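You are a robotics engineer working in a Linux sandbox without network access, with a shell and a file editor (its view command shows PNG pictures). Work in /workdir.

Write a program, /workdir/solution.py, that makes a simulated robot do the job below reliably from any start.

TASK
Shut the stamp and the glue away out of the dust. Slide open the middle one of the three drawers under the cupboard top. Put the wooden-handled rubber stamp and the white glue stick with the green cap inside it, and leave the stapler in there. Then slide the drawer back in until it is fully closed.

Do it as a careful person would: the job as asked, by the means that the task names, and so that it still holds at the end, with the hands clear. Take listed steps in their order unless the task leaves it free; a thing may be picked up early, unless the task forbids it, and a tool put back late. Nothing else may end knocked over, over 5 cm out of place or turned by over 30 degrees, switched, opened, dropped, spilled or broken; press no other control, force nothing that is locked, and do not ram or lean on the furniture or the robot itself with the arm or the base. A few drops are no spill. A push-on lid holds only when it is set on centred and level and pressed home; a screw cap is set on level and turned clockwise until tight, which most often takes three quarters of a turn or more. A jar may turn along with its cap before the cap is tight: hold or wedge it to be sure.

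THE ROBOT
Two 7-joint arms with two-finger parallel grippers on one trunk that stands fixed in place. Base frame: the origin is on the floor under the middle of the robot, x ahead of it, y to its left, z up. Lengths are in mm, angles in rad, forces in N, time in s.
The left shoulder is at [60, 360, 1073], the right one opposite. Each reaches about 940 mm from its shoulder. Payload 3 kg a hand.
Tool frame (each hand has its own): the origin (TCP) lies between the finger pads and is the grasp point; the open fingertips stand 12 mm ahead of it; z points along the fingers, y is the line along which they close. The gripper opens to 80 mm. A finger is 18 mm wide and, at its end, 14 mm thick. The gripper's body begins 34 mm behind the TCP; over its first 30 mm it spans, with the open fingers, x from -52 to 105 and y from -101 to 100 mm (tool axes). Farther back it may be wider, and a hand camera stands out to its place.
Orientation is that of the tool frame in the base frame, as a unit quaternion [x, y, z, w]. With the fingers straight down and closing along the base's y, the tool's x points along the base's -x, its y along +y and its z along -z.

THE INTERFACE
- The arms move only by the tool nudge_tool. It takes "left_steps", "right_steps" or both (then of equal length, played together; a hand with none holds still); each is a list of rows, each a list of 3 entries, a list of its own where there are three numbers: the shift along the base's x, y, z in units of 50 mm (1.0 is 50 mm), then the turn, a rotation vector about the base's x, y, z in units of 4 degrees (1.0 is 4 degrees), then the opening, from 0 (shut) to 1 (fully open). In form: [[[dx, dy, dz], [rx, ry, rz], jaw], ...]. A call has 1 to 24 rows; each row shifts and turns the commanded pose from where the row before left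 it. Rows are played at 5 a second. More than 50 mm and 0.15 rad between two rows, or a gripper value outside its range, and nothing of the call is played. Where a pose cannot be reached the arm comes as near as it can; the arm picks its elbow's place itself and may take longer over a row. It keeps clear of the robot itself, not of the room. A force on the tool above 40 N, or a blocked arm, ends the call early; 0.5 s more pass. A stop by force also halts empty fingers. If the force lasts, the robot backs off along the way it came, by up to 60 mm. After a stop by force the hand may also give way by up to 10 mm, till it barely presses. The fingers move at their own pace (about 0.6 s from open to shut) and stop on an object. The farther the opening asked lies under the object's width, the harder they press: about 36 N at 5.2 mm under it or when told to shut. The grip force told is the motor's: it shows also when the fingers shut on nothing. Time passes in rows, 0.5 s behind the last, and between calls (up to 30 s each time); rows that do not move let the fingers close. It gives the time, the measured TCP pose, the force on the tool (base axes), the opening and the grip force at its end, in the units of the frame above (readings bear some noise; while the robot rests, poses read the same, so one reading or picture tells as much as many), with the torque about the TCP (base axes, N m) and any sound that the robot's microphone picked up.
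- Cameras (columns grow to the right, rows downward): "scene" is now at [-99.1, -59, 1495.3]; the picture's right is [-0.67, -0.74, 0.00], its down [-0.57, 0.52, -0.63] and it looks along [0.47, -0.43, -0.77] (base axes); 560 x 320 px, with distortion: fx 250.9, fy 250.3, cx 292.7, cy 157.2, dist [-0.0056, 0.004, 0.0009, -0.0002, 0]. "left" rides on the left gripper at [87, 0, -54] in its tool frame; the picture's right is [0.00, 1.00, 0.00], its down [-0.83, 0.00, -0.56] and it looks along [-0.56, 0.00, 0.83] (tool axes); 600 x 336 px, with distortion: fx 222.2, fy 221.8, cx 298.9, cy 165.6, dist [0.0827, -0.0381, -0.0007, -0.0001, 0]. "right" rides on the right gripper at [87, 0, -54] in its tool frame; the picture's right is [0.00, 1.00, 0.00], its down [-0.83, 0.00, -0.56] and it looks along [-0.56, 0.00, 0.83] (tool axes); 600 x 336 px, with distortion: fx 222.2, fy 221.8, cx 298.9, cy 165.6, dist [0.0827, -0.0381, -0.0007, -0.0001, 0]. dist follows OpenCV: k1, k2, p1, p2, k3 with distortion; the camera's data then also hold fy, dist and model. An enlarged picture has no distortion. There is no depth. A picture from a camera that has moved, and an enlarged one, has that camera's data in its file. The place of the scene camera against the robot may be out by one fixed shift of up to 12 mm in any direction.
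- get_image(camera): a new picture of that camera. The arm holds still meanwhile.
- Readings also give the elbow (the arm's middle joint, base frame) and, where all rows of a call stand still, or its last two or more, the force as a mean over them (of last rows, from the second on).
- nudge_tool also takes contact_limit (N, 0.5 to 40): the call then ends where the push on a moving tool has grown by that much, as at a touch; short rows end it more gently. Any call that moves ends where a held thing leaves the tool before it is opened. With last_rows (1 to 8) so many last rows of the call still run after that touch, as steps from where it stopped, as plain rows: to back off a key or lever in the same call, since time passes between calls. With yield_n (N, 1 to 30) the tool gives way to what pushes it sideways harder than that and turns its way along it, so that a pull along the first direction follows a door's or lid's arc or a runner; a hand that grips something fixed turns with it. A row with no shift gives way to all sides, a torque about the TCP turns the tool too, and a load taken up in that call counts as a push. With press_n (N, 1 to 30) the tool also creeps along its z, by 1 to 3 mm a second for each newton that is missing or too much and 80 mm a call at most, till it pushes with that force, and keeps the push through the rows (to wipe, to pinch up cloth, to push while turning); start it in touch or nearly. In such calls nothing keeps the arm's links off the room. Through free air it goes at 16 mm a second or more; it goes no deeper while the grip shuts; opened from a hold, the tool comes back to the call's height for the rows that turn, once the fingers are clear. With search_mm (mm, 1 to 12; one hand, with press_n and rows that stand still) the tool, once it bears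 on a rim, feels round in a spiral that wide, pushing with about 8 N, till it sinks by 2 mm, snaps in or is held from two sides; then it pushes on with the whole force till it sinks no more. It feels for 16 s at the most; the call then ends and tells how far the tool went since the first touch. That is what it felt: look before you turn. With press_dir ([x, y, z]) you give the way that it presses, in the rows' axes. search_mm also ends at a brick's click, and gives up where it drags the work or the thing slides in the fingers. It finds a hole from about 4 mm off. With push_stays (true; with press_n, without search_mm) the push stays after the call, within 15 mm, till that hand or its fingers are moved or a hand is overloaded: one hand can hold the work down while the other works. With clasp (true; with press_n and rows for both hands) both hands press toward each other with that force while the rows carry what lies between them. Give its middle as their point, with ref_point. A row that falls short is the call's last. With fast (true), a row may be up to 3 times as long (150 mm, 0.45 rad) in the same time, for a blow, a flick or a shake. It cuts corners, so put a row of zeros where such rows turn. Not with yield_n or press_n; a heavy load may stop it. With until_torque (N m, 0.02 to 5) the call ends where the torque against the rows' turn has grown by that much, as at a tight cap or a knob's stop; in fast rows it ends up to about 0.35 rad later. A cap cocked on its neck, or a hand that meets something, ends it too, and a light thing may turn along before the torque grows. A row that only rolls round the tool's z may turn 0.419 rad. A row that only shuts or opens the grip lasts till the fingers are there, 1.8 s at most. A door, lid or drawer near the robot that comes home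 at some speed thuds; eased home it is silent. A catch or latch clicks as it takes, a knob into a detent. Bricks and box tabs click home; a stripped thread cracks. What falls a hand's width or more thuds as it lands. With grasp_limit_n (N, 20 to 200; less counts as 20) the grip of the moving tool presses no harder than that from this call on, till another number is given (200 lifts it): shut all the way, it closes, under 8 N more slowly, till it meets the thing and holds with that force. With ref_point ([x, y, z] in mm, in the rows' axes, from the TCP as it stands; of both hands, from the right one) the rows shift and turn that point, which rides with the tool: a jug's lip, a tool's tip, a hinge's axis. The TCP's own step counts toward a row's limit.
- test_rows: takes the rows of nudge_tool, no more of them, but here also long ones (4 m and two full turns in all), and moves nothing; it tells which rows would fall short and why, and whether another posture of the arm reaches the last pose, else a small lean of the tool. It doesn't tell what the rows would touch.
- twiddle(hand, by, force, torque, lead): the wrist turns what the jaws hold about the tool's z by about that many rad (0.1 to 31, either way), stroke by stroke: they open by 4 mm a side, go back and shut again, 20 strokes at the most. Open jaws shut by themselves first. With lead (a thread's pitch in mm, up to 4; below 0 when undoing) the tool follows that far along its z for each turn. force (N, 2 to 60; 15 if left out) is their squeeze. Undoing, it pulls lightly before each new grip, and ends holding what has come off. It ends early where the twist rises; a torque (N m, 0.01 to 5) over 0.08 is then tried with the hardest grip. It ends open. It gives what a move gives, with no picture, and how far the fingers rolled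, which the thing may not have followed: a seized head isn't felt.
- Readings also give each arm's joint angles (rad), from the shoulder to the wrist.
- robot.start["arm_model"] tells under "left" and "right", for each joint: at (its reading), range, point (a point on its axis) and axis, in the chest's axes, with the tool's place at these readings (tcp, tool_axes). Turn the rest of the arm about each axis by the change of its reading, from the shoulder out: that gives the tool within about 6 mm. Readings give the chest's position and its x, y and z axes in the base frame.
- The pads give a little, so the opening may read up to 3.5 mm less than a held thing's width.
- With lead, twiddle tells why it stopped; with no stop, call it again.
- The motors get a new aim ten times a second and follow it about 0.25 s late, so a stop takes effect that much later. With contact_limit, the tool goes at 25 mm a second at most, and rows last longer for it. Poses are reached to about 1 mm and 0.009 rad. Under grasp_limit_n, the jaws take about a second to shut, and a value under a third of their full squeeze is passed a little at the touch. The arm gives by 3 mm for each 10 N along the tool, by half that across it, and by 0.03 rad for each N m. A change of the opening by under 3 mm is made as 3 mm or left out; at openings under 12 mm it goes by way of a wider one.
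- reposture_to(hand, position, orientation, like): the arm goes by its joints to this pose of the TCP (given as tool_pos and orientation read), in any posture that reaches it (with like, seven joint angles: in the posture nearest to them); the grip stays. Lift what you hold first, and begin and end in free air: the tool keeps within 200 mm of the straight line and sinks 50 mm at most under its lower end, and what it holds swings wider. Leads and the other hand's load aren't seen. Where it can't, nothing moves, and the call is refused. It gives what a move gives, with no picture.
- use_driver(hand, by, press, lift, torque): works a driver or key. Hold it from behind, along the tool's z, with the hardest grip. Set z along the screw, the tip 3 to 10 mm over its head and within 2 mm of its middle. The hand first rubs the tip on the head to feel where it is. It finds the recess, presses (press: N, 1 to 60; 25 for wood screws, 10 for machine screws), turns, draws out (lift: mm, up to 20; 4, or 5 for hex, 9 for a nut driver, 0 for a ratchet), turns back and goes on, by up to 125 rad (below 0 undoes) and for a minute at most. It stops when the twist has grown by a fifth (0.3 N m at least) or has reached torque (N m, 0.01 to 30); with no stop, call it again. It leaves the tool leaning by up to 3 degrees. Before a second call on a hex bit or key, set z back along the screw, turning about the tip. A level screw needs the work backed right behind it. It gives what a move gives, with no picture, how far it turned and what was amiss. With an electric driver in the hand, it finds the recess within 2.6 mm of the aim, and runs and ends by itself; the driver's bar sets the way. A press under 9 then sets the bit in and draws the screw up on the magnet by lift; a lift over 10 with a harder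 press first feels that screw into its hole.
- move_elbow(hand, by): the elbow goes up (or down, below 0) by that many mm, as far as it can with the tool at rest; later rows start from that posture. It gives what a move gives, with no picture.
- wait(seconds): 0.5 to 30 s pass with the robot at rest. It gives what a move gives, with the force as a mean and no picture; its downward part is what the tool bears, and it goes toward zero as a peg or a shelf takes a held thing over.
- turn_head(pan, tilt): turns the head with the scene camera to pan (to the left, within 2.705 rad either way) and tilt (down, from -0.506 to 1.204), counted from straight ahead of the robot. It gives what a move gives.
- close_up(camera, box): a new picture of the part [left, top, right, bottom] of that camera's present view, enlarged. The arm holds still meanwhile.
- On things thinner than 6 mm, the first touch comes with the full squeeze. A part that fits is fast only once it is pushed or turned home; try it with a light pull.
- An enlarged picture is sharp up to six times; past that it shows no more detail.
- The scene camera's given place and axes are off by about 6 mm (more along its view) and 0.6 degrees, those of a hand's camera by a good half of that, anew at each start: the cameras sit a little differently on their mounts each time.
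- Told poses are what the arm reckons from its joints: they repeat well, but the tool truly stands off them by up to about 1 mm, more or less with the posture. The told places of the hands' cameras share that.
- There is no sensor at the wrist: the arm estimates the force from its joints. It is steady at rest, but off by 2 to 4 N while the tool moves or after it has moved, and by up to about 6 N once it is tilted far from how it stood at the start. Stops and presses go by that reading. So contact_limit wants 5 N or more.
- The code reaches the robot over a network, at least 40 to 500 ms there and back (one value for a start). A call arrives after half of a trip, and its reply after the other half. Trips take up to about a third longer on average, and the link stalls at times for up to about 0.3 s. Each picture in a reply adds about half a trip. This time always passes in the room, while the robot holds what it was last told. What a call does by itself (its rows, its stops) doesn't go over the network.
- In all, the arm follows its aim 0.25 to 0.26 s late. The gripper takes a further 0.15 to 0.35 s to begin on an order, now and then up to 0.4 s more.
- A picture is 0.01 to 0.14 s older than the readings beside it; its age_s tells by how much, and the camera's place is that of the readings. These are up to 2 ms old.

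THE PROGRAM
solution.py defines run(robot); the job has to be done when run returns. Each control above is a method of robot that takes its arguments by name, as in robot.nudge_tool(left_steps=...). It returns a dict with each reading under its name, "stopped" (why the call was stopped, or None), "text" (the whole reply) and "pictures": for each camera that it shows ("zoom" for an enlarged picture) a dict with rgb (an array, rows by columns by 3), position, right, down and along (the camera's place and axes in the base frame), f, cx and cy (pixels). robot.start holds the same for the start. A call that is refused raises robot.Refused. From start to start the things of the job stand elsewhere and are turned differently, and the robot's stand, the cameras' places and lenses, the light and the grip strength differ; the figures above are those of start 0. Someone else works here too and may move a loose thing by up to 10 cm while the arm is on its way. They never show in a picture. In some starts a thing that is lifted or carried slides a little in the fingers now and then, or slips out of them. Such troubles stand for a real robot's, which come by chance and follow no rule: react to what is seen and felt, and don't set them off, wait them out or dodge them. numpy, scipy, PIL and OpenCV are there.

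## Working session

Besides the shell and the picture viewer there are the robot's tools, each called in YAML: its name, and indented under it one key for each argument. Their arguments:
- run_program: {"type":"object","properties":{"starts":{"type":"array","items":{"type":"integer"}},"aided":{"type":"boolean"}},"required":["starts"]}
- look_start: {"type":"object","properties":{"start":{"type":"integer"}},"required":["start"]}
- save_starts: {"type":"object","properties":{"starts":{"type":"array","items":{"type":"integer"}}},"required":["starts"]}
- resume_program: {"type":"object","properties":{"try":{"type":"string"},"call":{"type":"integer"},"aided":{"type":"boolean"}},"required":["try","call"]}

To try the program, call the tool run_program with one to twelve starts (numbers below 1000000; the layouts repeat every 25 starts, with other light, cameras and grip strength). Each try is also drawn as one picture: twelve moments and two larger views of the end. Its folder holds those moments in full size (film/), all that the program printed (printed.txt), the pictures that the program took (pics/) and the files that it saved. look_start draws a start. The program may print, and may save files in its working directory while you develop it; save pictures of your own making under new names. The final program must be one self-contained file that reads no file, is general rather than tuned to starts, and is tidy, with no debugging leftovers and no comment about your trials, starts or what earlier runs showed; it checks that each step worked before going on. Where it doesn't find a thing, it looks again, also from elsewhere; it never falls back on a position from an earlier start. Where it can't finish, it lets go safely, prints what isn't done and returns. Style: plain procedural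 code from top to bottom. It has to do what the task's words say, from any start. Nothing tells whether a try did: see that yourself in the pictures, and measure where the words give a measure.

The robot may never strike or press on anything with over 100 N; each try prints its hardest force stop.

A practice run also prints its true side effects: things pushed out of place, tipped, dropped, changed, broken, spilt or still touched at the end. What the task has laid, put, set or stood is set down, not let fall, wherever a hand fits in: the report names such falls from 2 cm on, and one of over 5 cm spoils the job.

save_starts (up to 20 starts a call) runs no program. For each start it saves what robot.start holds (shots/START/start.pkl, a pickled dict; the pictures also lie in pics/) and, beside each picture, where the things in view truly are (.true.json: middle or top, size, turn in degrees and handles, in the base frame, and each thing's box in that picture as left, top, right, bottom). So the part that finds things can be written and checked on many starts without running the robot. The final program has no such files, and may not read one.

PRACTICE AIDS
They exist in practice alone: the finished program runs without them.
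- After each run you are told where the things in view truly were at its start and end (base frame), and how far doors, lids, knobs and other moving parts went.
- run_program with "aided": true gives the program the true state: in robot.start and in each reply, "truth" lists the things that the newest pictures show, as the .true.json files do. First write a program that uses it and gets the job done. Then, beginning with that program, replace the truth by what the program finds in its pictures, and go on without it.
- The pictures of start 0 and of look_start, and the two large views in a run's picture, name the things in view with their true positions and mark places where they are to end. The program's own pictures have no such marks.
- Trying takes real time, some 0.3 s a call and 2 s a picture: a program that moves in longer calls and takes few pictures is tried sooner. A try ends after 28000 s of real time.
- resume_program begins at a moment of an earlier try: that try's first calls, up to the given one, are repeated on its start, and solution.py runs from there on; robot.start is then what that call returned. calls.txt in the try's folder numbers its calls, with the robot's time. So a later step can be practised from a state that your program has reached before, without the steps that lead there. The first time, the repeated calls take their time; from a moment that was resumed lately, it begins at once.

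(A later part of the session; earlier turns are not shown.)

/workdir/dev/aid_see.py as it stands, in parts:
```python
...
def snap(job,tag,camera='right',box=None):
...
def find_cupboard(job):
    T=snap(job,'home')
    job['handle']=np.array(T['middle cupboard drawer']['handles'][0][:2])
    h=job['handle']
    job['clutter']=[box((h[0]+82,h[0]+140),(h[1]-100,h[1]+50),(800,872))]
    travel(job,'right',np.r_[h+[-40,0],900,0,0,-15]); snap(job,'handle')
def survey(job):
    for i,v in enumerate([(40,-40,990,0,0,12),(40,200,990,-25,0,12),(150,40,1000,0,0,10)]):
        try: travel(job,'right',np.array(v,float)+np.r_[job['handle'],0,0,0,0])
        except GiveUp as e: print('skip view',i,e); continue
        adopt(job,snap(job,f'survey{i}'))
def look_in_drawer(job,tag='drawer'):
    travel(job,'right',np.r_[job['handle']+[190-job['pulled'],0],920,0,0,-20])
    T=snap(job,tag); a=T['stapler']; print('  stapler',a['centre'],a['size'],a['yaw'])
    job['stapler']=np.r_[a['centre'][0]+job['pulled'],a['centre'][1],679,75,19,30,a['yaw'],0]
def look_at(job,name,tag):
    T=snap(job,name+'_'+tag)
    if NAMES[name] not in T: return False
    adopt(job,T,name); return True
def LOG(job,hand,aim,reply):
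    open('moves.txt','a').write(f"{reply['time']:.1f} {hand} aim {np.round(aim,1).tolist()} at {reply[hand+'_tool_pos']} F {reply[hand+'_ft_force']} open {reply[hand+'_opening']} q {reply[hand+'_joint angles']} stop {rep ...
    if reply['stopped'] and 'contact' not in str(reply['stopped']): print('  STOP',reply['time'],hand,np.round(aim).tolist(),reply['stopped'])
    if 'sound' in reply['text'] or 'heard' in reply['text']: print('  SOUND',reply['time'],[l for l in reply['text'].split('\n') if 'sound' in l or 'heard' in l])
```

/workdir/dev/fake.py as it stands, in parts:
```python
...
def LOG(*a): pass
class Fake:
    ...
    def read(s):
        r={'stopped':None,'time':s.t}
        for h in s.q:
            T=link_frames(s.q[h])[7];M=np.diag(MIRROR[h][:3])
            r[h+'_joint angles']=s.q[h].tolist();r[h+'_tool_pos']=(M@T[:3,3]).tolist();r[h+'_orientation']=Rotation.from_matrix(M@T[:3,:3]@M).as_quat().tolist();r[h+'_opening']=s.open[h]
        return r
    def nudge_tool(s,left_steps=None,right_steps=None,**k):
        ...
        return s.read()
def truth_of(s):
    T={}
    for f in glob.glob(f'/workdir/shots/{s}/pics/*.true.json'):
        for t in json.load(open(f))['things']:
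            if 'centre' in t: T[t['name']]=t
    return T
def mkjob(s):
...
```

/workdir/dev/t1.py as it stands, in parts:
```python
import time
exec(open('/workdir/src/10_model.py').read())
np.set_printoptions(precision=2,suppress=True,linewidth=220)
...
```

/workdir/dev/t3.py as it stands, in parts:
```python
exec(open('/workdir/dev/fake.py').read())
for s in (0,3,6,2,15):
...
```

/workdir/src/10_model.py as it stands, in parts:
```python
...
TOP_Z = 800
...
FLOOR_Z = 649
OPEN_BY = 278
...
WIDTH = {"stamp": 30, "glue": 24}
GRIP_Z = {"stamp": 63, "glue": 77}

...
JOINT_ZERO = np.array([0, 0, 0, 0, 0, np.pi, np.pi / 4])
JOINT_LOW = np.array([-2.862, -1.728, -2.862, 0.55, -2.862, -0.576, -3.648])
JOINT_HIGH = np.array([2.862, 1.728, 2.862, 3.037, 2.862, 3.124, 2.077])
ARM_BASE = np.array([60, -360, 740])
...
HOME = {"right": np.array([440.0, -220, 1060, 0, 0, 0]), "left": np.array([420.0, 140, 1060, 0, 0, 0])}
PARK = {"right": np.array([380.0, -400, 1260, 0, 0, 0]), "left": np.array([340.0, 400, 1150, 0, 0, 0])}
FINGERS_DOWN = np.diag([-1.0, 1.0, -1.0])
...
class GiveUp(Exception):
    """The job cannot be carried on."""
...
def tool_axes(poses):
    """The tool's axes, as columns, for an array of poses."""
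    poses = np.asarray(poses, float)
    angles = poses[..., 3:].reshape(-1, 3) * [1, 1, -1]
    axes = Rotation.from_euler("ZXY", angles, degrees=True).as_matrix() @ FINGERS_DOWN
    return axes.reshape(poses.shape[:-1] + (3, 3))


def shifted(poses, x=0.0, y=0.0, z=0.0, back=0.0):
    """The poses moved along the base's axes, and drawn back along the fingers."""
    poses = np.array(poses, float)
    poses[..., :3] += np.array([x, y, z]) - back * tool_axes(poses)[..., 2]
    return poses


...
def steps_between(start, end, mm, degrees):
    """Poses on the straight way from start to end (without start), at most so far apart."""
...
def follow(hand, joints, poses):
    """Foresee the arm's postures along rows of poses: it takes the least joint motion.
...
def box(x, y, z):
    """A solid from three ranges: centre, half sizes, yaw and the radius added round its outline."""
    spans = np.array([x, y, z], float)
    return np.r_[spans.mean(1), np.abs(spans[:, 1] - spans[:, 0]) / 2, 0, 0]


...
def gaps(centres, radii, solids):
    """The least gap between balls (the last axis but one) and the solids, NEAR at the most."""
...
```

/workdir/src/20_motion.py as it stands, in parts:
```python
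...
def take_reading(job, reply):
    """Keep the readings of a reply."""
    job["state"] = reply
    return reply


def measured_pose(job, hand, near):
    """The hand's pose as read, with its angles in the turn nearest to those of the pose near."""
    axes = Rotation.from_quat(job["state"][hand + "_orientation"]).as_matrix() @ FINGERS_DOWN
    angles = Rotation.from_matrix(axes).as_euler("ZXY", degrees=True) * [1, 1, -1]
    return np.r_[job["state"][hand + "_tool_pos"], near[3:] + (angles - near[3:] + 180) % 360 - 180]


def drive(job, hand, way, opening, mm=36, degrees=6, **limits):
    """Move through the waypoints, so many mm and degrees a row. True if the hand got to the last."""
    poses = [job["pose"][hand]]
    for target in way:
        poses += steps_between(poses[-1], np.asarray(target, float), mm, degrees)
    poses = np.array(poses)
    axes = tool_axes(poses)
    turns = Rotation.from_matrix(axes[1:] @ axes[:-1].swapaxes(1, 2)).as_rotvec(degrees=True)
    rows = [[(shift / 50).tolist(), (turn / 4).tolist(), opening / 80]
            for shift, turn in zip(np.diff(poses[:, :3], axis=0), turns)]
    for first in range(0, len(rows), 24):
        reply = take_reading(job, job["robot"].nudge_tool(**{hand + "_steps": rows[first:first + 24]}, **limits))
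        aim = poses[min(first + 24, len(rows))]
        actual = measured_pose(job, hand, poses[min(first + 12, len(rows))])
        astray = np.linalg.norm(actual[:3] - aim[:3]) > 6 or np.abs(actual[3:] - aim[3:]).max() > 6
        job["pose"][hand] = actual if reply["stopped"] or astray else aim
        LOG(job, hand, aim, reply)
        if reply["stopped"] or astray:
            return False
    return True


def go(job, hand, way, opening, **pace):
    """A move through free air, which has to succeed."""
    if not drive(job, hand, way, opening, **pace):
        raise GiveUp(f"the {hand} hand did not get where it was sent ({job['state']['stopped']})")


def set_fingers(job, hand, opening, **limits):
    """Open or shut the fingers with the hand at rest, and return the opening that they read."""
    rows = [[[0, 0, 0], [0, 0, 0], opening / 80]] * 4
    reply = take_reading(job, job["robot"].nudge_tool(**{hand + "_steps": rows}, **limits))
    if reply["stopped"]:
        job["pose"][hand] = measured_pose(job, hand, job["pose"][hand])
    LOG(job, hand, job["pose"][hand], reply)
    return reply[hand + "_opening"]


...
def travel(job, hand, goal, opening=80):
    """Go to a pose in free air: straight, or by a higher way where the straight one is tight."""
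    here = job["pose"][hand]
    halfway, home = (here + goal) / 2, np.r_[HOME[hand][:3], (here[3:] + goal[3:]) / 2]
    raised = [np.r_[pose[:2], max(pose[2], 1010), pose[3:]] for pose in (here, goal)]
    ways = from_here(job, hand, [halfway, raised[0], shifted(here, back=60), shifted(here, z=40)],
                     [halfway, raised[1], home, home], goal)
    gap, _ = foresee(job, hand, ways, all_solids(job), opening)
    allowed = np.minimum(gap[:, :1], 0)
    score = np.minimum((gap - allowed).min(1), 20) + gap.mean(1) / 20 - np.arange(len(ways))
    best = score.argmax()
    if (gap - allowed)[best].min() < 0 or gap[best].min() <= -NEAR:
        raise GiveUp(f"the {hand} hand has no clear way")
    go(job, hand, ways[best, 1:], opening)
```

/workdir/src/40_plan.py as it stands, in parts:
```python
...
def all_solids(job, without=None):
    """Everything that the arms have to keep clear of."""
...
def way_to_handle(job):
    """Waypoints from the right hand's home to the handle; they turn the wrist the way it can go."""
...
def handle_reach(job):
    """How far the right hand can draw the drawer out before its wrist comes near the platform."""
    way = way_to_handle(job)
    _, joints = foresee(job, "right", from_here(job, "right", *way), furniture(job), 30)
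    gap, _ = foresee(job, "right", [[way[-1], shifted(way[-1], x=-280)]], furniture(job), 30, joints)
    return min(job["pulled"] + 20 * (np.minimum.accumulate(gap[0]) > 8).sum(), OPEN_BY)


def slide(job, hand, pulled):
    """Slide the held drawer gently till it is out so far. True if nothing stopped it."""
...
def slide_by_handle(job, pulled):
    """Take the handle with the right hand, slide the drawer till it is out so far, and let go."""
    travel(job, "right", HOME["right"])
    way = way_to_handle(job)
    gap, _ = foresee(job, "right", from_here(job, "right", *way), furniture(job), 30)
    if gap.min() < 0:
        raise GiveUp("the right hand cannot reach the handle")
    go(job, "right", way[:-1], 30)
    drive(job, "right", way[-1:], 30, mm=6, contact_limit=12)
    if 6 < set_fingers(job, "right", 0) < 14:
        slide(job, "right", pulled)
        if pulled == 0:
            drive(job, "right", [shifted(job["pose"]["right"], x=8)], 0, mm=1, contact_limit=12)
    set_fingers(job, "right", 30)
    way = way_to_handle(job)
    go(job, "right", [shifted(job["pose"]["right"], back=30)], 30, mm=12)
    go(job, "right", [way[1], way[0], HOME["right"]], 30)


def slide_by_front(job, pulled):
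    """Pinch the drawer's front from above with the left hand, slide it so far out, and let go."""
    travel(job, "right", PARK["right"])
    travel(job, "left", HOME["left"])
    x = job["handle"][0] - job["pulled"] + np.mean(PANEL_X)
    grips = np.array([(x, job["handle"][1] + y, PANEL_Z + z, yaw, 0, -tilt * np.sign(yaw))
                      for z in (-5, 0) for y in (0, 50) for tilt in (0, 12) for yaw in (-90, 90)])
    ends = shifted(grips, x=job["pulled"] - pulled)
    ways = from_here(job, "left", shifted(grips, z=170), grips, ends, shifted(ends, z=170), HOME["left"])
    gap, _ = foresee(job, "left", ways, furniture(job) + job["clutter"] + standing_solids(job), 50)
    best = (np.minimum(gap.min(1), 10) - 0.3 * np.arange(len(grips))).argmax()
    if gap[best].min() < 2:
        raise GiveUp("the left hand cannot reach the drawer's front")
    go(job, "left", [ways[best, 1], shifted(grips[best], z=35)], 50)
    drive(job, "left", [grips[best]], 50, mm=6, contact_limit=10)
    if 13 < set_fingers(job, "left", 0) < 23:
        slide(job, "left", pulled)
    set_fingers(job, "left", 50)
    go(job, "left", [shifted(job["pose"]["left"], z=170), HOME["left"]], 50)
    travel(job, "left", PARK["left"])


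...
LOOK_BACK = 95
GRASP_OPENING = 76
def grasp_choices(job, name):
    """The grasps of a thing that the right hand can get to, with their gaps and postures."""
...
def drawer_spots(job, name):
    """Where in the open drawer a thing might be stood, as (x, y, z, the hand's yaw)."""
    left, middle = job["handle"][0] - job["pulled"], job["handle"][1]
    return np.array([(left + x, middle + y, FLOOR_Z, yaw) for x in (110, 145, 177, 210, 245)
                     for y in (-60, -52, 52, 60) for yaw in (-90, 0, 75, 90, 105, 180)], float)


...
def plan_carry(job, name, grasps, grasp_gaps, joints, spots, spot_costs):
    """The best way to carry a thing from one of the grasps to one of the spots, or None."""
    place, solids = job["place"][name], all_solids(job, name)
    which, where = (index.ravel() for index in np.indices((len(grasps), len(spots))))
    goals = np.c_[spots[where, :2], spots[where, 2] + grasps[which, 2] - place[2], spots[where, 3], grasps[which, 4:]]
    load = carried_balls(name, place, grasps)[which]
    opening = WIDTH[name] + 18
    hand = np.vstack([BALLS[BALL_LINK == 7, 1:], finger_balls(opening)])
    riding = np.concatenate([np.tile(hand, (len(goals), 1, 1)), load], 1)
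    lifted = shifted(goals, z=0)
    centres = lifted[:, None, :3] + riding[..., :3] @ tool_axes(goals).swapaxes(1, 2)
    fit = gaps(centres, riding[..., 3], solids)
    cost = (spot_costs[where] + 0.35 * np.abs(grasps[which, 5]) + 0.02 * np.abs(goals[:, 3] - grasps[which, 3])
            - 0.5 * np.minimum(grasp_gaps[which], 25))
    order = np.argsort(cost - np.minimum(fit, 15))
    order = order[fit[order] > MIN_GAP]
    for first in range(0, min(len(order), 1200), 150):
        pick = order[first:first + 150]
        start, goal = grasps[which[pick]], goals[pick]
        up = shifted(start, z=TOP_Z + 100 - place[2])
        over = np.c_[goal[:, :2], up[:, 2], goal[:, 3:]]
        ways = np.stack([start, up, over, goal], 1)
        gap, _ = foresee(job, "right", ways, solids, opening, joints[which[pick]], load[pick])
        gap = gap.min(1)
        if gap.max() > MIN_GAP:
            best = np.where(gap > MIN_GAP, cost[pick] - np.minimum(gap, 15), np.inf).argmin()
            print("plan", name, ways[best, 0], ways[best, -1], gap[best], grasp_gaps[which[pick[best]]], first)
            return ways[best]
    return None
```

```bash
cd /workdir; python3 - <<'EOF'
s=open('src/20_motion.py').read()
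a=s.index('def drive('); b=s.index('def set_fingers')
s=s[:a]+'''def drive(job, hand, way, opening, mm=36, degrees=6, **limits):
    """Move through the waypoints, so many mm and degrees a row. True if nothing stopped the hand."""
    poses = [job["pose"][hand]]
    for target in way:
        poses += steps_between(poses[-1], np.asarray(target, float), mm, degrees)
    poses = np.array(poses)
    axes = tool_axes(poses)
    turns = Rotation.from_matrix(axes[1:] @ axes[:-1].swapaxes(1, 2)).as_rotvec(degrees=True)
    rows = [[(shift / 50).tolist(), (turn / 4).tolist(), opening / 80]
            for shift, turn in zip(np.diff(poses[:, :3], axis=0), turns)]
    for first in range(0, len(rows), 24):
        reply = take_reading(job, job["robot"].nudge_tool(**{hand + "_steps": rows[first:first + 24]}, **limits))
        job["pose"][hand] = poses[min(first + 24, len(rows))]
        LOG(job, hand, job["pose"][hand], reply)
        if reply["stopped"] or miss(job, hand) > 15:
            job["pose"][hand] = measured_pose(job, hand, poses[min(first + 12, len(rows))])
            return False
    return True


def miss(job, hand):
    """How far the hand stands from its commanded pose; a degree counts as a mm."""
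    return np.linalg.norm(measured_pose(job, hand, job["pose"][hand]) - job["pose"][hand])


def go(job, hand, way, opening, **pace):
    """A move through free air, which has to succeed."""
    arrived = drive(job, hand, way, opening, **pace)
    if arrived and miss(job, hand) > 3.5:
        job["pose"][hand] = measured_pose(job, hand, job["pose"][hand])
        arrived = drive(job, hand, way[-1:], opening, **pace) and miss(job, hand) < 7
    if not arrived:
        raise GiveUp(f"the {hand} hand did not get where it was sent ({job['state']['stopped']})")


'''+s[b:]
s+='''

def go_home(job):
    """Bring the right arm to its home pose with the elbow up; all its ways are planned from there."""
    travel(job, "right", HOME["right"])
    take_reading(job, job["robot"].reposture_to(
        hand="right", position=HOME["right"][:3].tolist(), orientation=[0, 1, 0, 0], like=HOME_JOINTS))
'''
s=s.replace('''    here = job["pose"][hand]
    halfway''','''    here = job["pose"][hand]
    if np.abs(goal - here).max() < 1:
        return
    halfway''')
open('src/20_motion.py','w').write(s)
s=open('src/10_model.py').read()
s=s.replace('PARK = {','HOME_JOINTS = [0.25, -0.43, 0.1, 2.54, 0.05, 1.03, 0.3]\nPARK = {')
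s=s.replace("JOINT_LOW = np.array([-2.862, -1.728, -2.862,","JOINT_LOW = np.array([-2.862, -1.728, -1.8,").replace("JOINT_HIGH = np.array([2.862, 1.728, 2.862,","JOINT_HIGH = np.array([2.862, 1.728, 1.8,")
s=s.replace('GRIP_Z = {"stamp": 63, "glue": 77}','GRIP_Z = {"stamp": 58, "glue": 76}')
open('src/10_model.py','w').write(s)
s=open('src/40_plan.py').read()
s=s.replace('''    travel(job, "right", HOME["right"])
    way = way_to_handle(job)''','''    go_home(job)
    way = way_to_handle(job)''')
s=s.replace('''        slide(job, "right", pulled)
        if pulled == 0:
            drive(job, "right", [shifted(job["pose"]["right"], x=8)], 0, mm=1, contact_limit=12)''','''        if slide(job, "right", max(pulled, 8)) and pulled == 0:
            drive(job, "right", [shifted(job["pose"]["right"], x=20)], 0, mm=0.6, contact_limit=10)
            job["pulled"] = job["handle"][0] - job["state"]["right_tool_pos"][0]''')
s=s.replace('''    travel(job, "right", PARK["right"])''','''    go_home(job)
    travel(job, "right", PARK["right"])''')
s=s.replace("cost - np.minimum(fit, 15))","cost - 1.5 * np.minimum(fit, 16))").replace("cost[pick] - np.minimum(gap, 15)","cost[pick] - 1.5 * np.minimum(gap, 16)")
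s=s.replace("for y in (-60, -52, 52, 60) for yaw in (-90, 0, 75, 90, 105, 180)","for y in (-58, 58) for yaw in (-105, -90, -75, 0, 75, 90, 105, 180, 255)")
s=s.replace("for x in (110, 145, 177, 210, 245)","for x in (110, 145, 165, 177, 190, 210, 245)")
open('src/40_plan.py','w').write(s)
s=open('dev/fake.py').read()
s=s.replace("def truth_of","""    def reposture_to(s,hand,position,orientation,like):
        s.drift=max(getattr(s,'drift',0),np.abs(s.q[hand]-like).max())
        s.q[hand]=follow(hand,np.array([like]),[np.r_[position,0,0,0][None]]*2)[0][0,-1];return s.read()
def truth_of""")
open('dev/fake.py','w').write(s)
EOF
cat > dev/t2.py <<'EOF'
exec(open('/workdir/dev/fake.py').read())
for s in range(20):
    job=mkjob(s);t=time.time()
    try:
        go(job,'left',[PARK['left']],80);go_home(job)
        far=handle_reach(job);slide_by_handle(job,far)
        if far<260: slide_by_front(job,OPEN_BY)
        print(s,job['handle'],far,job['pulled'])
        for n in sorted(job['place'],key=lambda n:job['place'][n][0]):
            go_home(job)
            g,gg,q=grasp_choices(job,n);sp=drawer_spots(job,n)
            w=plan_carry(job,n,g,gg,q,sp,np.zeros(len(sp))) if len(g) else None
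            if w is None: print('   NO',n,len(g),job['place'][n],np.abs(g[:,5]).min() if len(g) else '')
            else:
                go(job,'right',[shifted(w[0],back=LOOK_BACK,z=40),shifted(w[0],back=LOOK_BACK),*w,w[2]],76)
                job['place'][n]=np.r_[w[-1,:2],FLOOR_Z,job['place'][n][3]+w[-1,3]-w[0,3]]
        if far<260: slide_by_front(job,far)
        slide_by_handle(job,0)
        print('   t',round(time.time()-t,1),job['robot'].drift)
    except GiveUp as e: print(s,'GIVEUP',e)
EOF
time python3 dev/t2.py
```

```text
0 [ 529. -295.] 140 278.0
plan glue [ 771. -355.  876.  -75.    0.    0.] [ 428. -237.  725.  -75.    0.    0.] 16.574705123901367 39.65923309326172 0
plan stamp [ 881. -250.  858.   30.    0.   10.] [ 428. -353.  707.   90.    0.   10.] 14.152183532714844 30.36883544921875 0
   t 4.0 0.5384552448669728
1 [ 529. -295.] 140 278.0
plan stamp [ 727. -386.  858.  120.    0.    0.] [ 428. -353.  707.   90.    0.    0.] 14.364453315734863 11.75165843963623 0
plan glue [ 848. -301.  876.   60.    0.   10.] [ 428. -237.  725.   75.    0.   10.] 19.0 29.7479248046875 0
   t 3.8 0.4647162860768545
2 [ 579. -245.] 180 278.0
plan glue [ 881. -237.  876.   15.    0.   10.] [ 478. -187.  725.   75.    0.   10.] 19.0 59.66020965576172 0
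   NO stamp 3 [ 930. -108.  800. -148.] 50.0
   t 2.9 0.4562757861592585
3 [ 629. -295.] 240 278.0
plan glue [ 836. -320.  876.  135.    0.    0.] [ 528. -353.  725.  105.    0.    0.] 16.5747127532959 26.18017578125 0
plan stamp [ 911. -343.  858.  150.    0.  -20.] [ 528. -237.  707.  -75.    0.  -20.] 18.14889144897461 45.2412109375 0
   t 3.7 0.36880272104259304
4 [ 529. -195.] 140 278.0
plan stamp [703. -46. 858. 150.   0.   0.] [ 428. -253.  707.   90.    0.    0.] 14.364453315734863 23.160446166992188 0
plan glue [775. -23. 876. 105.   0.  10.] [ 428. -137.  725.  105.    0.   10.] 19.0 60.0 0
   t 4.6 0.4729591450972743
5 [ 529. -195.] 140 278.0
plan stamp [ 749. -270.  858.  135.    0.  -20.] [ 428. -253.  707.   75.    0.  -20.] 16.758377075195312 23.042041778564453 0
plan glue [ 854. -295.  876.  -60.    0.   10.] [ 428. -137.  725.   75.    0.   10.] 19.0 22.217029571533203 0
   t 3.9 0.46948133965507427
6 [ 529. -145.] 140 278.0
plan glue [630.  36. 876.  90.   0.   0.] [ 428. -203.  725.   90.    0.    0.] 19.0 57.131141662597656 0
plan stamp [ 731. -192.  858.   30.    0.  -10.] [428. -87. 707. -75.   0. -10.] 11.701508522033691 22.266788482666016 0
   t 4.5 0.3897685893259575
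7 [ 579. -145.] 180 278.0
plan stamp [ 823. -128.  858.   75.    0.   20.] [491. -87. 707.  75.   0.  20.] 16.392852783203125 18.722742080688477 0
plan glue [ 894. -108.  876.  165.    0.  -30.] [ 491. -203.  725.  105.    0.  -30.] 19.0 51.9161376953125 0
   t 3.7 0.2513335395113025
8 [ 529. -145.] 140 278.0
plan stamp [737. -93. 858.  30.   0.   0.] [ 428. -203.  707.   90.    0.    0.] 13.288894653320312 29.0 0
plan glue [ 838. -144.  876.   75.    0.   10.] [428. -87. 725.  75.   0.  10.] 19.0 27.20074462890625 0
   t 4.0 0.5164145373435287
9 [ 529. -195.] 140 278.0
plan stamp [585. -27. 858. 135.   0.   0.] [ 428. -253.  707.   90.    0.    0.] 14.364453315734863 45.0 0
plan glue [825. -84. 876.  75.   0.  10.] [ 428. -137.  725.   75.    0.   10.] 19.0 51.09523010253906 0
   t 4.6 0.34384023783802736
10 [ 579. -245.] 180 278.0
plan stamp [ 861. -271.  858.   75.    0.   10.] [ 478. -303.  707.   90.    0.   10.] 14.152183532714844 36.69767379760742 0
plan glue [ 925. -215.  876.  165.    0.  -30.] [ 466. -187.  725.  -75.    0.  -30.] 17.337270736694336 20.91619873046875 0
   t 3.6 0.40526769949291563
11 [ 529. -195.] 140 278.0
plan glue [ 777. -282.  876.  -90.    0.    0.] [ 428. -253.  725.  -90.    0.    0.] 16.0 22.066442489624023 0
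plan stamp [ 806. -167.  858.  165.    0.  -10.] [ 428. -137.  707.  -90.    0.  -10.] 14.152183532714844 45.060791015625 0
   t 4.4 0.6065886939936715
12 [ 529. -295.] 140 278.0
plan glue [ 719. -262.  876.   30.    0.    0.] [ 428. -353.  725.   75.    0.    0.] 16.5747127532959 26.19916534423828 0
   NO stamp 9 [ 936. -251.  800.   68.] 30.0
   t 3.0 0.22639348665265224
13 [ 529. -245.] 140 278.0
plan glue [ 678. -143.  876.  -75.    0.    0.] [ 428. -303.  725.  -75.    0.    0.] 16.029558181762695 26.29245376586914 0
plan stamp [ 753. -172.  858.   45.    0.  -10.] [ 428. -187.  707.  -90.    0.  -10.] 14.152183532714844 45.060791015625 0
   t 4.2 0.40627430434362977
14 [ 529. -295.] 140 278.0
plan stamp [ 812. -311.  858.  -90.    0.    0.] [ 428. -237.  707.  -90.    0.    0.] 14.364453315734863 45.0 0
plan glue [ 864. -417.  876.  135.    0.  -10.] [ 428. -353.  725.  105.    0.  -10.] 19.0 28.491823196411133 0
   t 3.5 0.5057137636113667
15 [ 679. -245.] 278 278.0
plan glue [ 768. -153.  876.  -90.    0.    0.] [ 578. -187.  725.  -90.    0.    0.] 19.0 33.0 0
plan stamp [ 902. -256.  858.  195.    0.  -20.] [ 578. -303.  707.   75.    0.  -20.] 16.392852783203125 19.364953994750977 0
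   t 2.8 0.2174287756361853
16 [ 629. -195.] 240 278.0
plan glue [705. -88. 876.  75.   0.   0.] [ 528. -253.  725.   75.    0.    0.] 16.5747127532959 36.35314178466797 0
plan stamp [834. -73. 858. 210.   0. -20.] [ 541. -137.  707. -105.    0.  -20.] 12.966583251953125 34.69895553588867 0
   t 3.8 0.6341868297407138
17 [ 579. -245.] 180 278.0
plan glue [ 772. -370.  876.  -90.    0.   10.] [ 478. -187.  725.   75.    0.   10.] 17.15410804748535 17.854726791381836 0
   NO stamp 8 [918. -75. 800. 140.] 40.0
   t 2.7 0.424274089473901
18 [ 579. -195.] 180 278.0
plan glue [ 771. -228.  876.  -15.    0.    0.] [ 478. -253.  725.  -75.    0.    0.] 16.029558181762695 31.3531494140625 0
plan stamp [ 865. -109.  858.  150.    0.  -20.] [ 491. -137.  707. -105.    0.  -20.] 16.392852783203125 45.2412109375 0
   t 3.3 0.34459054492927677
19 [ 529. -145.] 140 278.0
plan glue [ 745. -101.  876.  120.    0.    0.] [ 428. -203.  725.  105.    0.    0.] 16.574705123901367 27.98598289489746 0
plan stamp [ 797. -161.  858.  180.    0.  -20.] [428. -87. 707. -75.   0. -20.] 16.031166076660156 33.71702575683594 0
   t 4.4 0.47925802850845445
real	1m15.974s
user	1m12.909s
sys	0m2.976s
```

```bash
cd /workdir; cat > dev/aid_run.py <<'EOF'

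def staging_spots(job,name):
    hx,hy=job['handle']
    xy=np.array([(hx+x,hy+y) for x in range(80,340,20) for y in range(-140,220,20)],float)
    room=gaps(np.c_[xy,np.full(len(xy),TOP_Z+5)][:,None],0,[s for s in all_solids(job,name) if s[2]>TOP_Z])
    cost=0.2*np.hypot(xy[:,0]-60,xy[:,1]+360)-np.minimum(room,58)
    keep=np.argsort(cost+1000*(room<48))[:6]
    sp=np.array([(*xy[i],TOP_Z,yaw) for i in keep for yaw in range(-90,241,30)]);return sp,np.repeat(cost[keep],12)
def put_away(job,name):
    for attempt in range(5):
        go_home(job)
        g,gg,q=grasp_choices(job,name);sp=drawer_spots(job,name)
        way=plan_carry(job,name,g,gg,q,sp,np.zeros(len(sp))) if len(g) else None
        if way is None and len(g): way=plan_carry(job,name,g,gg,q,*staging_spots(job,name))
        if way is None: print('no plan',name); return False
        was=job['place'][name].copy()
        go(job,'right',[shifted(way[0],back=LOOK_BACK,z=40),shifted(way[0],back=LOOK_BACK)],GRASP_OPENING)
        moved=False
        for back in (LOOK_BACK,45,0):
            if back<LOOK_BACK: drive(job,'right',[shifted(way[0],back=back)],GRASP_OPENING,mm=10)
            look_at(job,name,f'b{back}')
            if np.linalg.norm(job['place'][name][:3]-was[:3])>5: moved=True;break
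        if moved:
            print('  MOVED',name,back,was,job['place'][name])
            go(job,'right',[shifted(way[0],back=LOOK_BACK),shifted(way[0],back=LOOK_BACK,z=40)],GRASP_OPENING); continue
        w=set_fingers(job,'right',0); print('  grip',w)
        ok=drive(job,'right',[way[1]],0,mm=16); snap(job,name+'_up')
        ok=ok and drive(job,'right',[way[2]],0,mm=24); snap(job,name+'_over')
        ok=ok and drive(job,'right',[shifted(way[3],z=35)],0,mm=16)
        if not ok or job['state']['right_opening']<5:
            print('  LOST',name,job['state']['text'][:300]); job['robot'].wait(seconds=2); snap(job,name+'_lost')
            set_fingers(job,'right',76); go(job,'right',[np.r_[job['pose']['right'][:2],1000,job['pose']['right'][3:]]],76); snap(job,name+'_lost2')
            go_home(job);survey(job)
            if job['seen'][name][2]<5 and job['place'][name][2]>790: continue
            return False
        drive(job,'right',[shifted(way[3],z=-6)],0,mm=2,contact_limit=6)
        print('  down',round(job['pose']['right'][2]-way[3][2],1),bool(job['state']['stopped']),job['state']['right_opening'])
        set_fingers(job,'right',WIDTH[name]+18)
        go(job,'right',[way[2]],WIDTH[name]+18,mm=20)
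        look_at(job,name,'left')
        if way[3,2]<TOP_Z: return True
def run(robot):
    job={'robot':robot,'state':robot.start,'pose':{},'pulled':0,'stapler':None,'clutter':[],'place':{}}
    for hand in ('left','right'): job['pose'][hand]=measured_pose(job,hand,np.zeros(6))
    try:
        go(job,'left',[PARK['left']],80);go(job,'right',[HOME['right']],80);go_home(job)
        find_cupboard(job);survey(job)
        go_home(job)
        far=handle_reach(job);slide_by_handle(job,far)
        if far<260: slide_by_front(job,OPEN_BY)
        go_home(job)
        look_in_drawer(job)
        for name in sorted(job['place'],key=lambda n:job['place'][n][0]): put_away(job,name)
        look_in_drawer(job,'filled')
        if far<260: slide_by_front(job,far)
        slide_by_handle(job,0)
        print('pulled',job['pulled'],'time',job['state']['time'])
        travel(job,'right',np.r_[job['handle']+[-40,0],900,0,0,-15]); snap(job,'shut')
    except GiveUp as e: print('GIVEUP',e)
EOF
python3 - <<'EOF'
s=open('/workdir/dev/aid_see.py').read()
s=s.replace("""    travel(job,'right',np.r_[h+[-40,0],900""","""    c=T['parcel scale']['centre'];job['clutter'].append(box((c[0]-110,c[0]+110),(c[1]-85,c[1]+85),(800,821)))
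    travel(job,'right',np.r_[h+[-40,0],900""")
s=s.replace("""if reply['stopped'] and 'contact' not in str(reply['stopped'])""","""if reply['stopped'] and 'as much as was asked' not in str(reply['stopped'])""")
s=s.replace("print('  stapler',a['centre'],a['size'],a['yaw'])","print('  stapler',np.array(a['centre'][:2])-job['handle']+[job['pulled'],0],a['yaw'])")
open('/workdir/dev/aid_see.py','w').write(s)
EOF
cat src/10_model.py src/20_motion.py src/40_plan.py dev/aid_see.py dev/aid_run.py > solution.py; python3 -c "import solution"
```

```text
(no output)
```

run_program:
  starts: [2,3,4,5,6,7]
  aided: true

```text
start 2: the program ran to its end; ended at 104 s after 56 calls; force stops 0; side effects: none; picture: runs/012_start2/film.png
truly, at the start (base frame, mm): middle cupboard drawer middle [761.0, -245.0, 685.0], slid to 0.0 (shut 0.0, open 290.0); rubber stamp middle [930.0, -108.0, 839.0], turned -148.0 degrees; glue stick middle [881.0, -237.0, 848.0], turned -34.0 degrees; parcel scale middle [707.0, -20.0, 809.0], turned -90.0 degrees; parcel scale tare button middle [621.0, -75.0, 819.0], slid to -0.0 (shut 0.0, open 2.0); tape dispenser middle [690.0, -270.0, 836.0], turned -90.0 degrees; owl pouch middle [777.0, 286.0, 759.0], its own corners [[664.0, 368.0, 762.0], [659.0, 222.0, 766.0], [699.0, 197.0, 761.0], [964.0, 281.0, 762.0]], 98% lying open; ink pad middle [950.0, 30.0, 807.0], turned -90.0 degrees; left cupboard drawer middle [759.0, -12.0, 685.0], slid to 0.0 (shut 0.0, open 290.0)
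truly, at the end (base frame, mm): middle cupboard drawer middle [484.0, -245.0, 685.0], slid to 276.8 (shut 0.0, open 290.0); rubber stamp middle [930.0, -108.0, 839.0], turned -148.0 degrees; middle cupboard drawer top [537.0, -245.0, 649.0], turned -90.0 degrees; glue stick middle [882.0, -236.0, 848.0], turned -37.0 degrees; desk lamp plug middle [1042.0, -250.0, 980.0], turned -90.0 degrees; desk lamp cord middle [995.0, -293.0, 837.0]; tape dispenser middle [690.0, -270.0, 836.0], turned -90.0 degrees; desk lamp middle [831.0, -500.0, 1028.0], turned -90.0 degrees; parcel scale middle [707.0, -20.0, 809.0], turned -90.0 degrees; ink pad middle [950.0, 30.0, 807.0], turned -90.0 degrees; parcel scale tare button middle [621.0, -75.0, 819.0], slid to -0.0 (shut 0.0, open 2.0); desk lamp switch middle [903.0, -547.0, 822.0], slid to -0.0 (shut 0.0, open 2.0); left cupboard drawer middle [759.0, -12.0, 685.0], slid to 0.0 (shut 0.0, open 290.0); right cupboard drawer middle [758.0, -479.0, 685.0], slid to 0.0 (shut 0.0, open 290.0)
truly, parts that move: middle cupboard drawer slides from 0 (shut) to 290 (open) mm: 0 at the start, 0 to 276.8 on the way, 276.8 at the end; parcel scale tare button slides from 0 (shut) to 2 (open) mm: -0 at the start, -0 to -0 on the way, -0 at the end; left cupboard drawer slides from 0 (shut) to 290 (open) mm: 0 at the start, 0 to 0 on the way, 0 at the end; right cupboard drawer slides from 0 (shut) to 290 (open) mm: 0 at the start, 0 to 0 on the way, 0 at the end; desk lamp switch slides from 0 (shut) to 2 (open) mm: -0 at the start, -0 to -0 on the way, -0 at the end; left cupboard door turns from 0 (shut) to 90 (open) degrees: 0 at the start, 0 to 0 on the way, 0 at the end; right cupboard door turns from 0 (shut) to 90 (open) degrees: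 0 at the start, 0 to 0 on the way, 0 at the end; stapler arm turns from 0 (shut) to 9 (open) degrees: -0 at the start, -0 to -0 on the way, -0 at the end
  T home 5.5 stamp ((930.0, -108.0, 839.0), -148.0, 0)
  T home 5.5 glue ((881.0, -237.0, 848.0), -34.0, 0)
  stapler [186.   0.] 0.0
plan glue [ 881. -237.  876.   15.    0.   10.] [ 478. -187.  725.   75.    0.   10.] 19.0 59.66020965576172 0
  grip 23.9
  STOP 97.7 right [881.0, -237.0, 976.0, 15.0, 0.0, 10.0] stopped in row 6 (right hand): the held thing left the tool; the commanded pose is now the measured one
  T glue_up 97.7 glue ((880.0, -234.0, 849.0), -37.0, 3)
  T glue_over 97.7 glue ((881.0, -236.0, 849.0), -37.0, 0)
  LOST glue time: 97.7
left_tool_pos: [340.1, 401.2, 1150.2]
left_orientation: [0.001, 1.0, -0.002, 0.0]
left_ft_force: [-1.9, 0.1, -0.8]
left_moment: [0.18, -0.04, -0.09]
left_opening: 80.0
left_grip_force: 0.1
left_joint angles: [0.072, -0.916, -0.159, 2.623, -0.124, 1.429, -0.01]
left_elbow: [-140.0, 387.0, 
  T glue_lost 97.7 glue ((882.0, -236.0, 848.0), -37.0, 0)
GIVEUP the right hand has no clear way

start 3: the program ran to its end; ended at 257 s after 106 calls; force stops 0; side effects: none; picture: runs/012_start3/film.png
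truly, at the start (base frame, mm): middle cupboard drawer middle [811.0, -295.0, 685.0], slid to 0.0 (shut 0.0, open 290.0); rubber stamp middle [911.0, -343.0, 839.0], turned -132.0 degrees; glue stick middle [836.0, -320.0, 848.0], turned -141.0 degrees; parcel scale tare button middle [704.0, -192.0, 819.0], slid to -0.0 (shut 0.0, open 2.0); parcel scale middle [790.0, -137.0, 809.0], turned -90.0 degrees; tape dispenser middle [740.0, -320.0, 836.0], turned -90.0 degrees
truly, at the end (base frame, mm): middle cupboard drawer middle [811.0, -295.0, 685.0], slid to 0.0 (shut 0.0, open 290.0); rubber stamp middle [802.0, -236.0, 688.0], turned 4.0 degrees; glue stick middle [805.0, -353.0, 697.0], turned -172.0 degrees; tape dispenser middle [740.0, -320.0, 836.0], turned -90.0 degrees; parcel scale tare button middle [704.0, -192.0, 819.0], slid to -0.0 (shut 0.0, open 2.0); parcel scale middle [790.0, -137.0, 809.0], turned -90.0 degrees; right cupboard drawer middle [809.0, -529.0, 685.0], slid to 0.0 (shut 0.0, open 290.0); left cupboard drawer middle [809.0, -61.0, 685.0], slid to 0.0 (shut 0.0, open 290.0); desk lamp middle [881.0, -550.0, 1028.0], turned -90.0 degrees
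truly, parts that move: middle cupboard drawer slides from 0 (shut) to 290 (open) mm: 0 at the start, 0 to 277.5 on the way, 0 at the end; parcel scale tare button slides from 0 (shut) to 2 (open) mm: -0 at the start, -0 to -0 on the way, -0 at the end; right cupboard drawer slides from 0 (shut) to 290 (open) mm: 0 at the start, 0 to 0 on the way, 0 at the end; left cupboard drawer slides from 0 (shut) to 290 (open) mm: 0 at the start, 0 to 0 on the way, 0 at the end; desk lamp switch slides from 0 (shut) to 2 (open) mm: -0 at the start, -0 to -0 on the way, -0 at the end; left cupboard door turns from 0 (shut) to 90 (open) degrees: 0 at the start, 0 to 0 on the way, 0 at the end; right cupboard door turns from 0 (shut) to 90 (open) degrees: 0 at the start, 0 to 0 on the way, 0 at the end; stapler arm turns from 0 (shut) to 9 (open) degrees: -0 at the start, -0 to -0 on the way, -0 at the end
  T home 7.3 stamp ((911.0, -343.0, 839.0), -132.0, 0)
  T home 7.3 glue ((836.0, -320.0, 848.0), -141.0, 0)
  stapler [186.   0.] 0.0
plan glue [ 836. -320.  876.  135.    0.    0.] [ 528. -353.  725.  105.    0.    0.] 16.5747127532959 26.18017578125 0
  grip 24.2
  T glue_up 111.2 glue ((836.0, -320.0, 948.0), -142.0, 0)
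  T glue_over 115.1 glue ((527.0, -353.0, 948.0), -172.0, 0)
  down 1.3 True 24.2
  T glue_left 129.0 glue ((528.0, -353.0, 697.0), -172.0, 0)
plan stamp [ 911. -343.  858.  150.    0.  -20.] [ 528. -237.  707.  -75.    0.  -20.] 17.595853805541992 45.2412109375 0
  grip 29.6
  T stamp_up 153.6 stamp ((911.0, -343.0, 939.0), -132.0, 1)
  T stamp_over 163.2 stamp ((526.0, -236.0, 939.0), 4.0, 2)
  down 0.5 True 29.6
  T stamp_left 177.3 stamp ((525.0, -236.0, 688.0), 4.0, 0)
  stapler [186.   0.] 0.0
pulled -1.3999999999999773 time 253.7
  T shut 256.3 stamp ((802.0, -236.0, 688.0), 4.0, 0)
  T shut 256.3 glue ((805.0, -353.0, 697.0), -172.0, 0)

start 4: the program crashed; ended at 5 s after 4 calls; force stops 0; side effects: none; picture: runs/012_start4/film.png
truly, at the start (base frame, mm): middle cupboard drawer middle [711.0, -195.0, 685.0], slid to 0.0 (shut 0.0, open 290.0); rubber stamp middle [703.0, -46.0, 839.0], turned -134.0 degrees; glue stick middle [775.0, -23.0, 848.0], turned 41.0 degrees; parcel scale tare button middle [604.0, 54.0, 819.0], slid to -0.0 (shut 0.0, open 2.0); tape dispenser middle [640.0, -220.0, 836.0], turned -90.0 degrees; parcel scale middle [690.0, 109.0, 809.0], turned -90.0 degrees
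truly, at the end (base frame, mm): middle cupboard drawer middle [711.0, -195.0, 685.0], slid to 0.0 (shut 0.0, open 290.0); rubber stamp middle [703.0, -46.0, 839.0], turned -134.0 degrees; glue stick middle [775.0, -23.0, 848.0], turned 41.0 degrees; tape dispenser middle [640.0, -220.0, 836.0], turned -90.0 degrees; parcel scale tare button middle [604.0, 54.0, 819.0], slid to -0.0 (shut 0.0, open 2.0)
truly, parts that move: middle cupboard drawer slides from 0 (shut) to 290 (open) mm: 0 at the start, 0 to 0 on the way, 0 at the end; parcel scale tare button slides from 0 (shut) to 2 (open) mm: -0 at the start, -0 to -0 on the way, -0 at the end
  T home 5.0 stamp ((703.0, -46.0, 839.0), -134.0, 0)
  T home 5.0 glue ((775.0, -23.0, 848.0), 41.0, 0)
Traceback (most recent call last):
  File "solution.py", line 596, in run
    find_cupboard(job);survey(job)
    ~~~~~~~~~~~~~^^^^^
  File "solution.py", line 531, in find_cupboard
    c=T['parcel scale']['centre'];job['clutter'].append(box((c[0]-110,c[0]+110),(c[1]-85,c[1]+85),(800,821)))
      ~^^^^^^^^^^^^^^^^
KeyError: 'parcel scale'

start 5: the program crashed; ended at 8 s after 4 calls; force stops 0; side effects: none; picture: runs/012_start5/film.png
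truly, at the start (base frame, mm): middle cupboard drawer middle [711.0, -195.0, 685.0], slid to 0.0 (shut 0.0, open 290.0); rubber stamp middle [749.0, -270.0, 839.0], turned -131.0 degrees; glue stick middle [854.0, -295.0, 848.0], turned -102.0 degrees; parcel scale tare button middle [645.0, -25.0, 819.0], slid to -0.0 (shut 0.0, open 2.0); parcel scale middle [731.0, 30.0, 809.0], turned -90.0 degrees; tape dispenser middle [640.0, -220.0, 836.0], turned -90.0 degrees; left cupboard drawer middle [709.0, 39.0, 685.0], slid to 0.0 (shut 0.0, open 290.0); ink pad middle [900.0, 80.0, 807.0], turned -90.0 degrees; desk lamp middle [781.0, -450.0, 1028.0], turned -90.0 degrees; right cupboard drawer middle [709.0, -429.0, 685.0], slid to 0.0 (shut 0.0, open 290.0); desk lamp plug middle [992.0, -200.0, 980.0], turned -90.0 degrees; desk lamp switch middle [853.0, -497.0, 822.0], slid to -0.0 (shut 0.0, open 2.0)
truly, at the end (base frame, mm): middle cupboard drawer middle [711.0, -195.0, 685.0], slid to 0.0 (shut 0.0, open 290.0); rubber stamp middle [749.0, -270.0, 839.0], turned -131.0 degrees; glue stick middle [854.0, -295.0, 848.0], turned -102.0 degrees; tape dispenser middle [640.0, -220.0, 836.0], turned -90.0 degrees; parcel scale tare button middle [645.0, -25.0, 819.0], slid to -0.0 (shut 0.0, open 2.0)
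truly, parts that move: middle cupboard drawer slides from 0 (shut) to 290 (open) mm: 0 at the start, 0 to 0 on the way, 0 at the end; parcel scale tare button slides from 0 (shut) to 2 (open) mm: -0 at the start, -0 to -0 on the way, -0 at the end; left cupboard drawer slides from 0 (shut) to 290 (open) mm: 0 at the start, 0 to 0 on the way, 0 at the end; right cupboard drawer slides from 0 (shut) to 290 (open) mm: 0 at the start, 0 to 0 on the way, 0 at the end; desk lamp switch slides from 0 (shut) to 2 (open) mm: -0 at the start, -0 to -0 on the way, -0 at the end
  T home 7.8 stamp ((749.0, -270.0, 839.0), -131.0, 0)
  T home 7.8 glue ((854.0, -295.0, 848.0), -102.0, 0)
Traceback (most recent call last):
  File "solution.py", line 596, in run
    find_cupboard(job);survey(job)
    ~~~~~~~~~~~~~^^^^^
  File "solution.py", line 531, in find_cupboard
    c=T['parcel scale']['centre'];job['clutter'].append(box((c[0]-110,c[0]+110),(c[1]-85,c[1]+85),(800,821)))
      ~^^^^^^^^^^^^^^^^
KeyError: 'parcel scale'

start 6: the program crashed; ended at 6 s after 4 calls; force stops 0; side effects: none; picture: runs/012_start6/film.png
truly, at the start (base frame, mm): middle cupboard drawer middle [711.0, -145.0, 685.0], slid to 0.0 (shut 0.0, open 290.0); rubber stamp middle [731.0, -192.0, 839.0], turned -98.0 degrees; glue stick middle [630.0, 36.0, 848.0], turned -140.0 degrees; parcel scale tare button middle [604.0, 97.0, 819.0], slid to -0.0 (shut 0.0, open 2.0); parcel scale middle [690.0, 152.0, 809.0], turned -90.0 degrees; tape dispenser middle [640.0, -170.0, 836.0], turned -90.0 degrees; left cupboard drawer middle [709.0, 89.0, 685.0], slid to 0.0 (shut 0.0, open 290.0); desk lamp middle [781.0, -400.0, 1028.0], turned -90.0 degrees; ink pad middle [900.0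, 130.0, 807.0], turned -90.0 degrees; owl pouch middle [727.0, 386.0, 759.0], its own corners [[614.0, 468.0, 762.0], [609.0, 322.0, 766.0], [649.0, 297.0, 761.0], [914.0, 381.0, 762.0]], 98% lying open
truly, at the end (base frame, mm): middle cupboard drawer middle [711.0, -145.0, 685.0], slid to 0.0 (shut 0.0, open 290.0); rubber stamp middle [731.0, -192.0, 839.0], turned -98.0 degrees; glue stick middle [630.0, 36.0, 848.0], turned -140.0 degrees; tape dispenser middle [640.0, -170.0, 836.0], turned -90.0 degrees; parcel scale tare button middle [604.0, 97.0, 819.0], slid to -0.0 (shut 0.0, open 2.0)
truly, parts that move: middle cupboard drawer slides from 0 (shut) to 290 (open) mm: 0 at the start, 0 to 0 on the way, 0 at the end; parcel scale tare button slides from 0 (shut) to 2 (open) mm: -0 at the start, -0 to -0 on the way, -0 at the end; left cupboard drawer slides from 0 (shut) to 290 (open) mm: 0 at the start, 0 to 0 on the way, 0 at the end
  T home 5.4 stamp ((731.0, -192.0, 839.0), -98.0, 0)
  T home 5.4 glue ((630.0, 36.0, 848.0), -140.0, 0)
Traceback (most recent call last):
  File "solution.py", line 596, in run
    find_cupboard(job);survey(job)
    ~~~~~~~~~~~~~^^^^^
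  File "solution.py", line 531, in find_cupboard
    c=T['parcel scale']['centre'];job['clutter'].append(box((c[0]-110,c[0]+110),(c[1]-85,c[1]+85),(800,821)))
      ~^^^^^^^^^^^^^^^^
KeyError: 'parcel scale'

start 7: the program crashed; ended at 6 s after 4 calls; force stops 0; side effects: none; picture: runs/012_start7/film.png
truly, at the start (base frame, mm): middle cupboard drawer middle [761.0, -145.0, 685.0], slid to 0.0 (shut 0.0, open 290.0); rubber stamp middle [823.0, -128.0, 839.0], turned -168.0 degrees; glue stick middle [894.0, -108.0, 848.0], turned -149.0 degrees; parcel scale tare button middle [620.0, 25.0, 819.0], slid to -0.0 (shut 0.0, open 2.0); parcel scale middle [706.0, 80.0, 809.0], turned -90.0 degrees; tape dispenser middle [690.0, -170.0, 836.0], turned -90.0 degrees; left cupboard drawer middle [759.0, 88.0, 685.0], slid to 0.0 (shut 0.0, open 290.0); ink pad middle [950.0, 130.0, 807.0], turned -90.0 degrees; owl pouch middle [777.0, 386.0, 759.0], its own corners [[664.0, 468.0, 762.0], [659.0, 322.0, 766.0], [699.0, 297.0, 761.0], [964.0, 381.0, 762.0]], 98% lying open; desk lamp middle [831.0, -400.0, 1028.0], turned -90.0 degrees
truly, at the end (base frame, mm): middle cupboard drawer middle [761.0, -145.0, 685.0], slid to 0.0 (shut 0.0, open 290.0); rubber stamp middle [823.0, -128.0, 839.0], turned -168.0 degrees; glue stick middle [894.0, -108.0, 848.0], turned -149.0 degrees; tape dispenser middle [690.0, -170.0, 836.0], turned -90.0 degrees; parcel scale tare button middle [620.0, 25.0, 819.0], slid to -0.0 (shut 0.0, open 2.0)
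truly, parts that move: middle cupboard drawer slides from 0 (shut) to 290 (open) mm: 0 at the start, 0 to 0 on the way, 0 at the end; parcel scale tare button slides from 0 (shut) to 2 (open) mm: -0 at the start, -0 to -0 on the way, -0 at the end; left cupboard drawer slides from 0 (shut) to 290 (open) mm: 0 at the start, 0 to 0 on the way, 0 at the end
  T home 5.3 stamp ((823.0, -128.0, 839.0), -168.0, 0)
  T home 5.3 glue ((894.0, -108.0, 848.0), -149.0, 0)
Traceback (most recent call last):
  File "solution.py", line 596, in run
    find_cupboard(job);survey(job)
    ~~~~~~~~~~~~~^^^^^
  File "solution.py", line 531, in find_cupboard
    c=T['parcel scale']['centre'];job['clutter'].append(box((c[0]-110,c[0]+110),(c[1]-85,c[1]+85),(800,821)))
      ~^^^^^^^^^^^^^^^^
KeyError: 'parcel scale'
```

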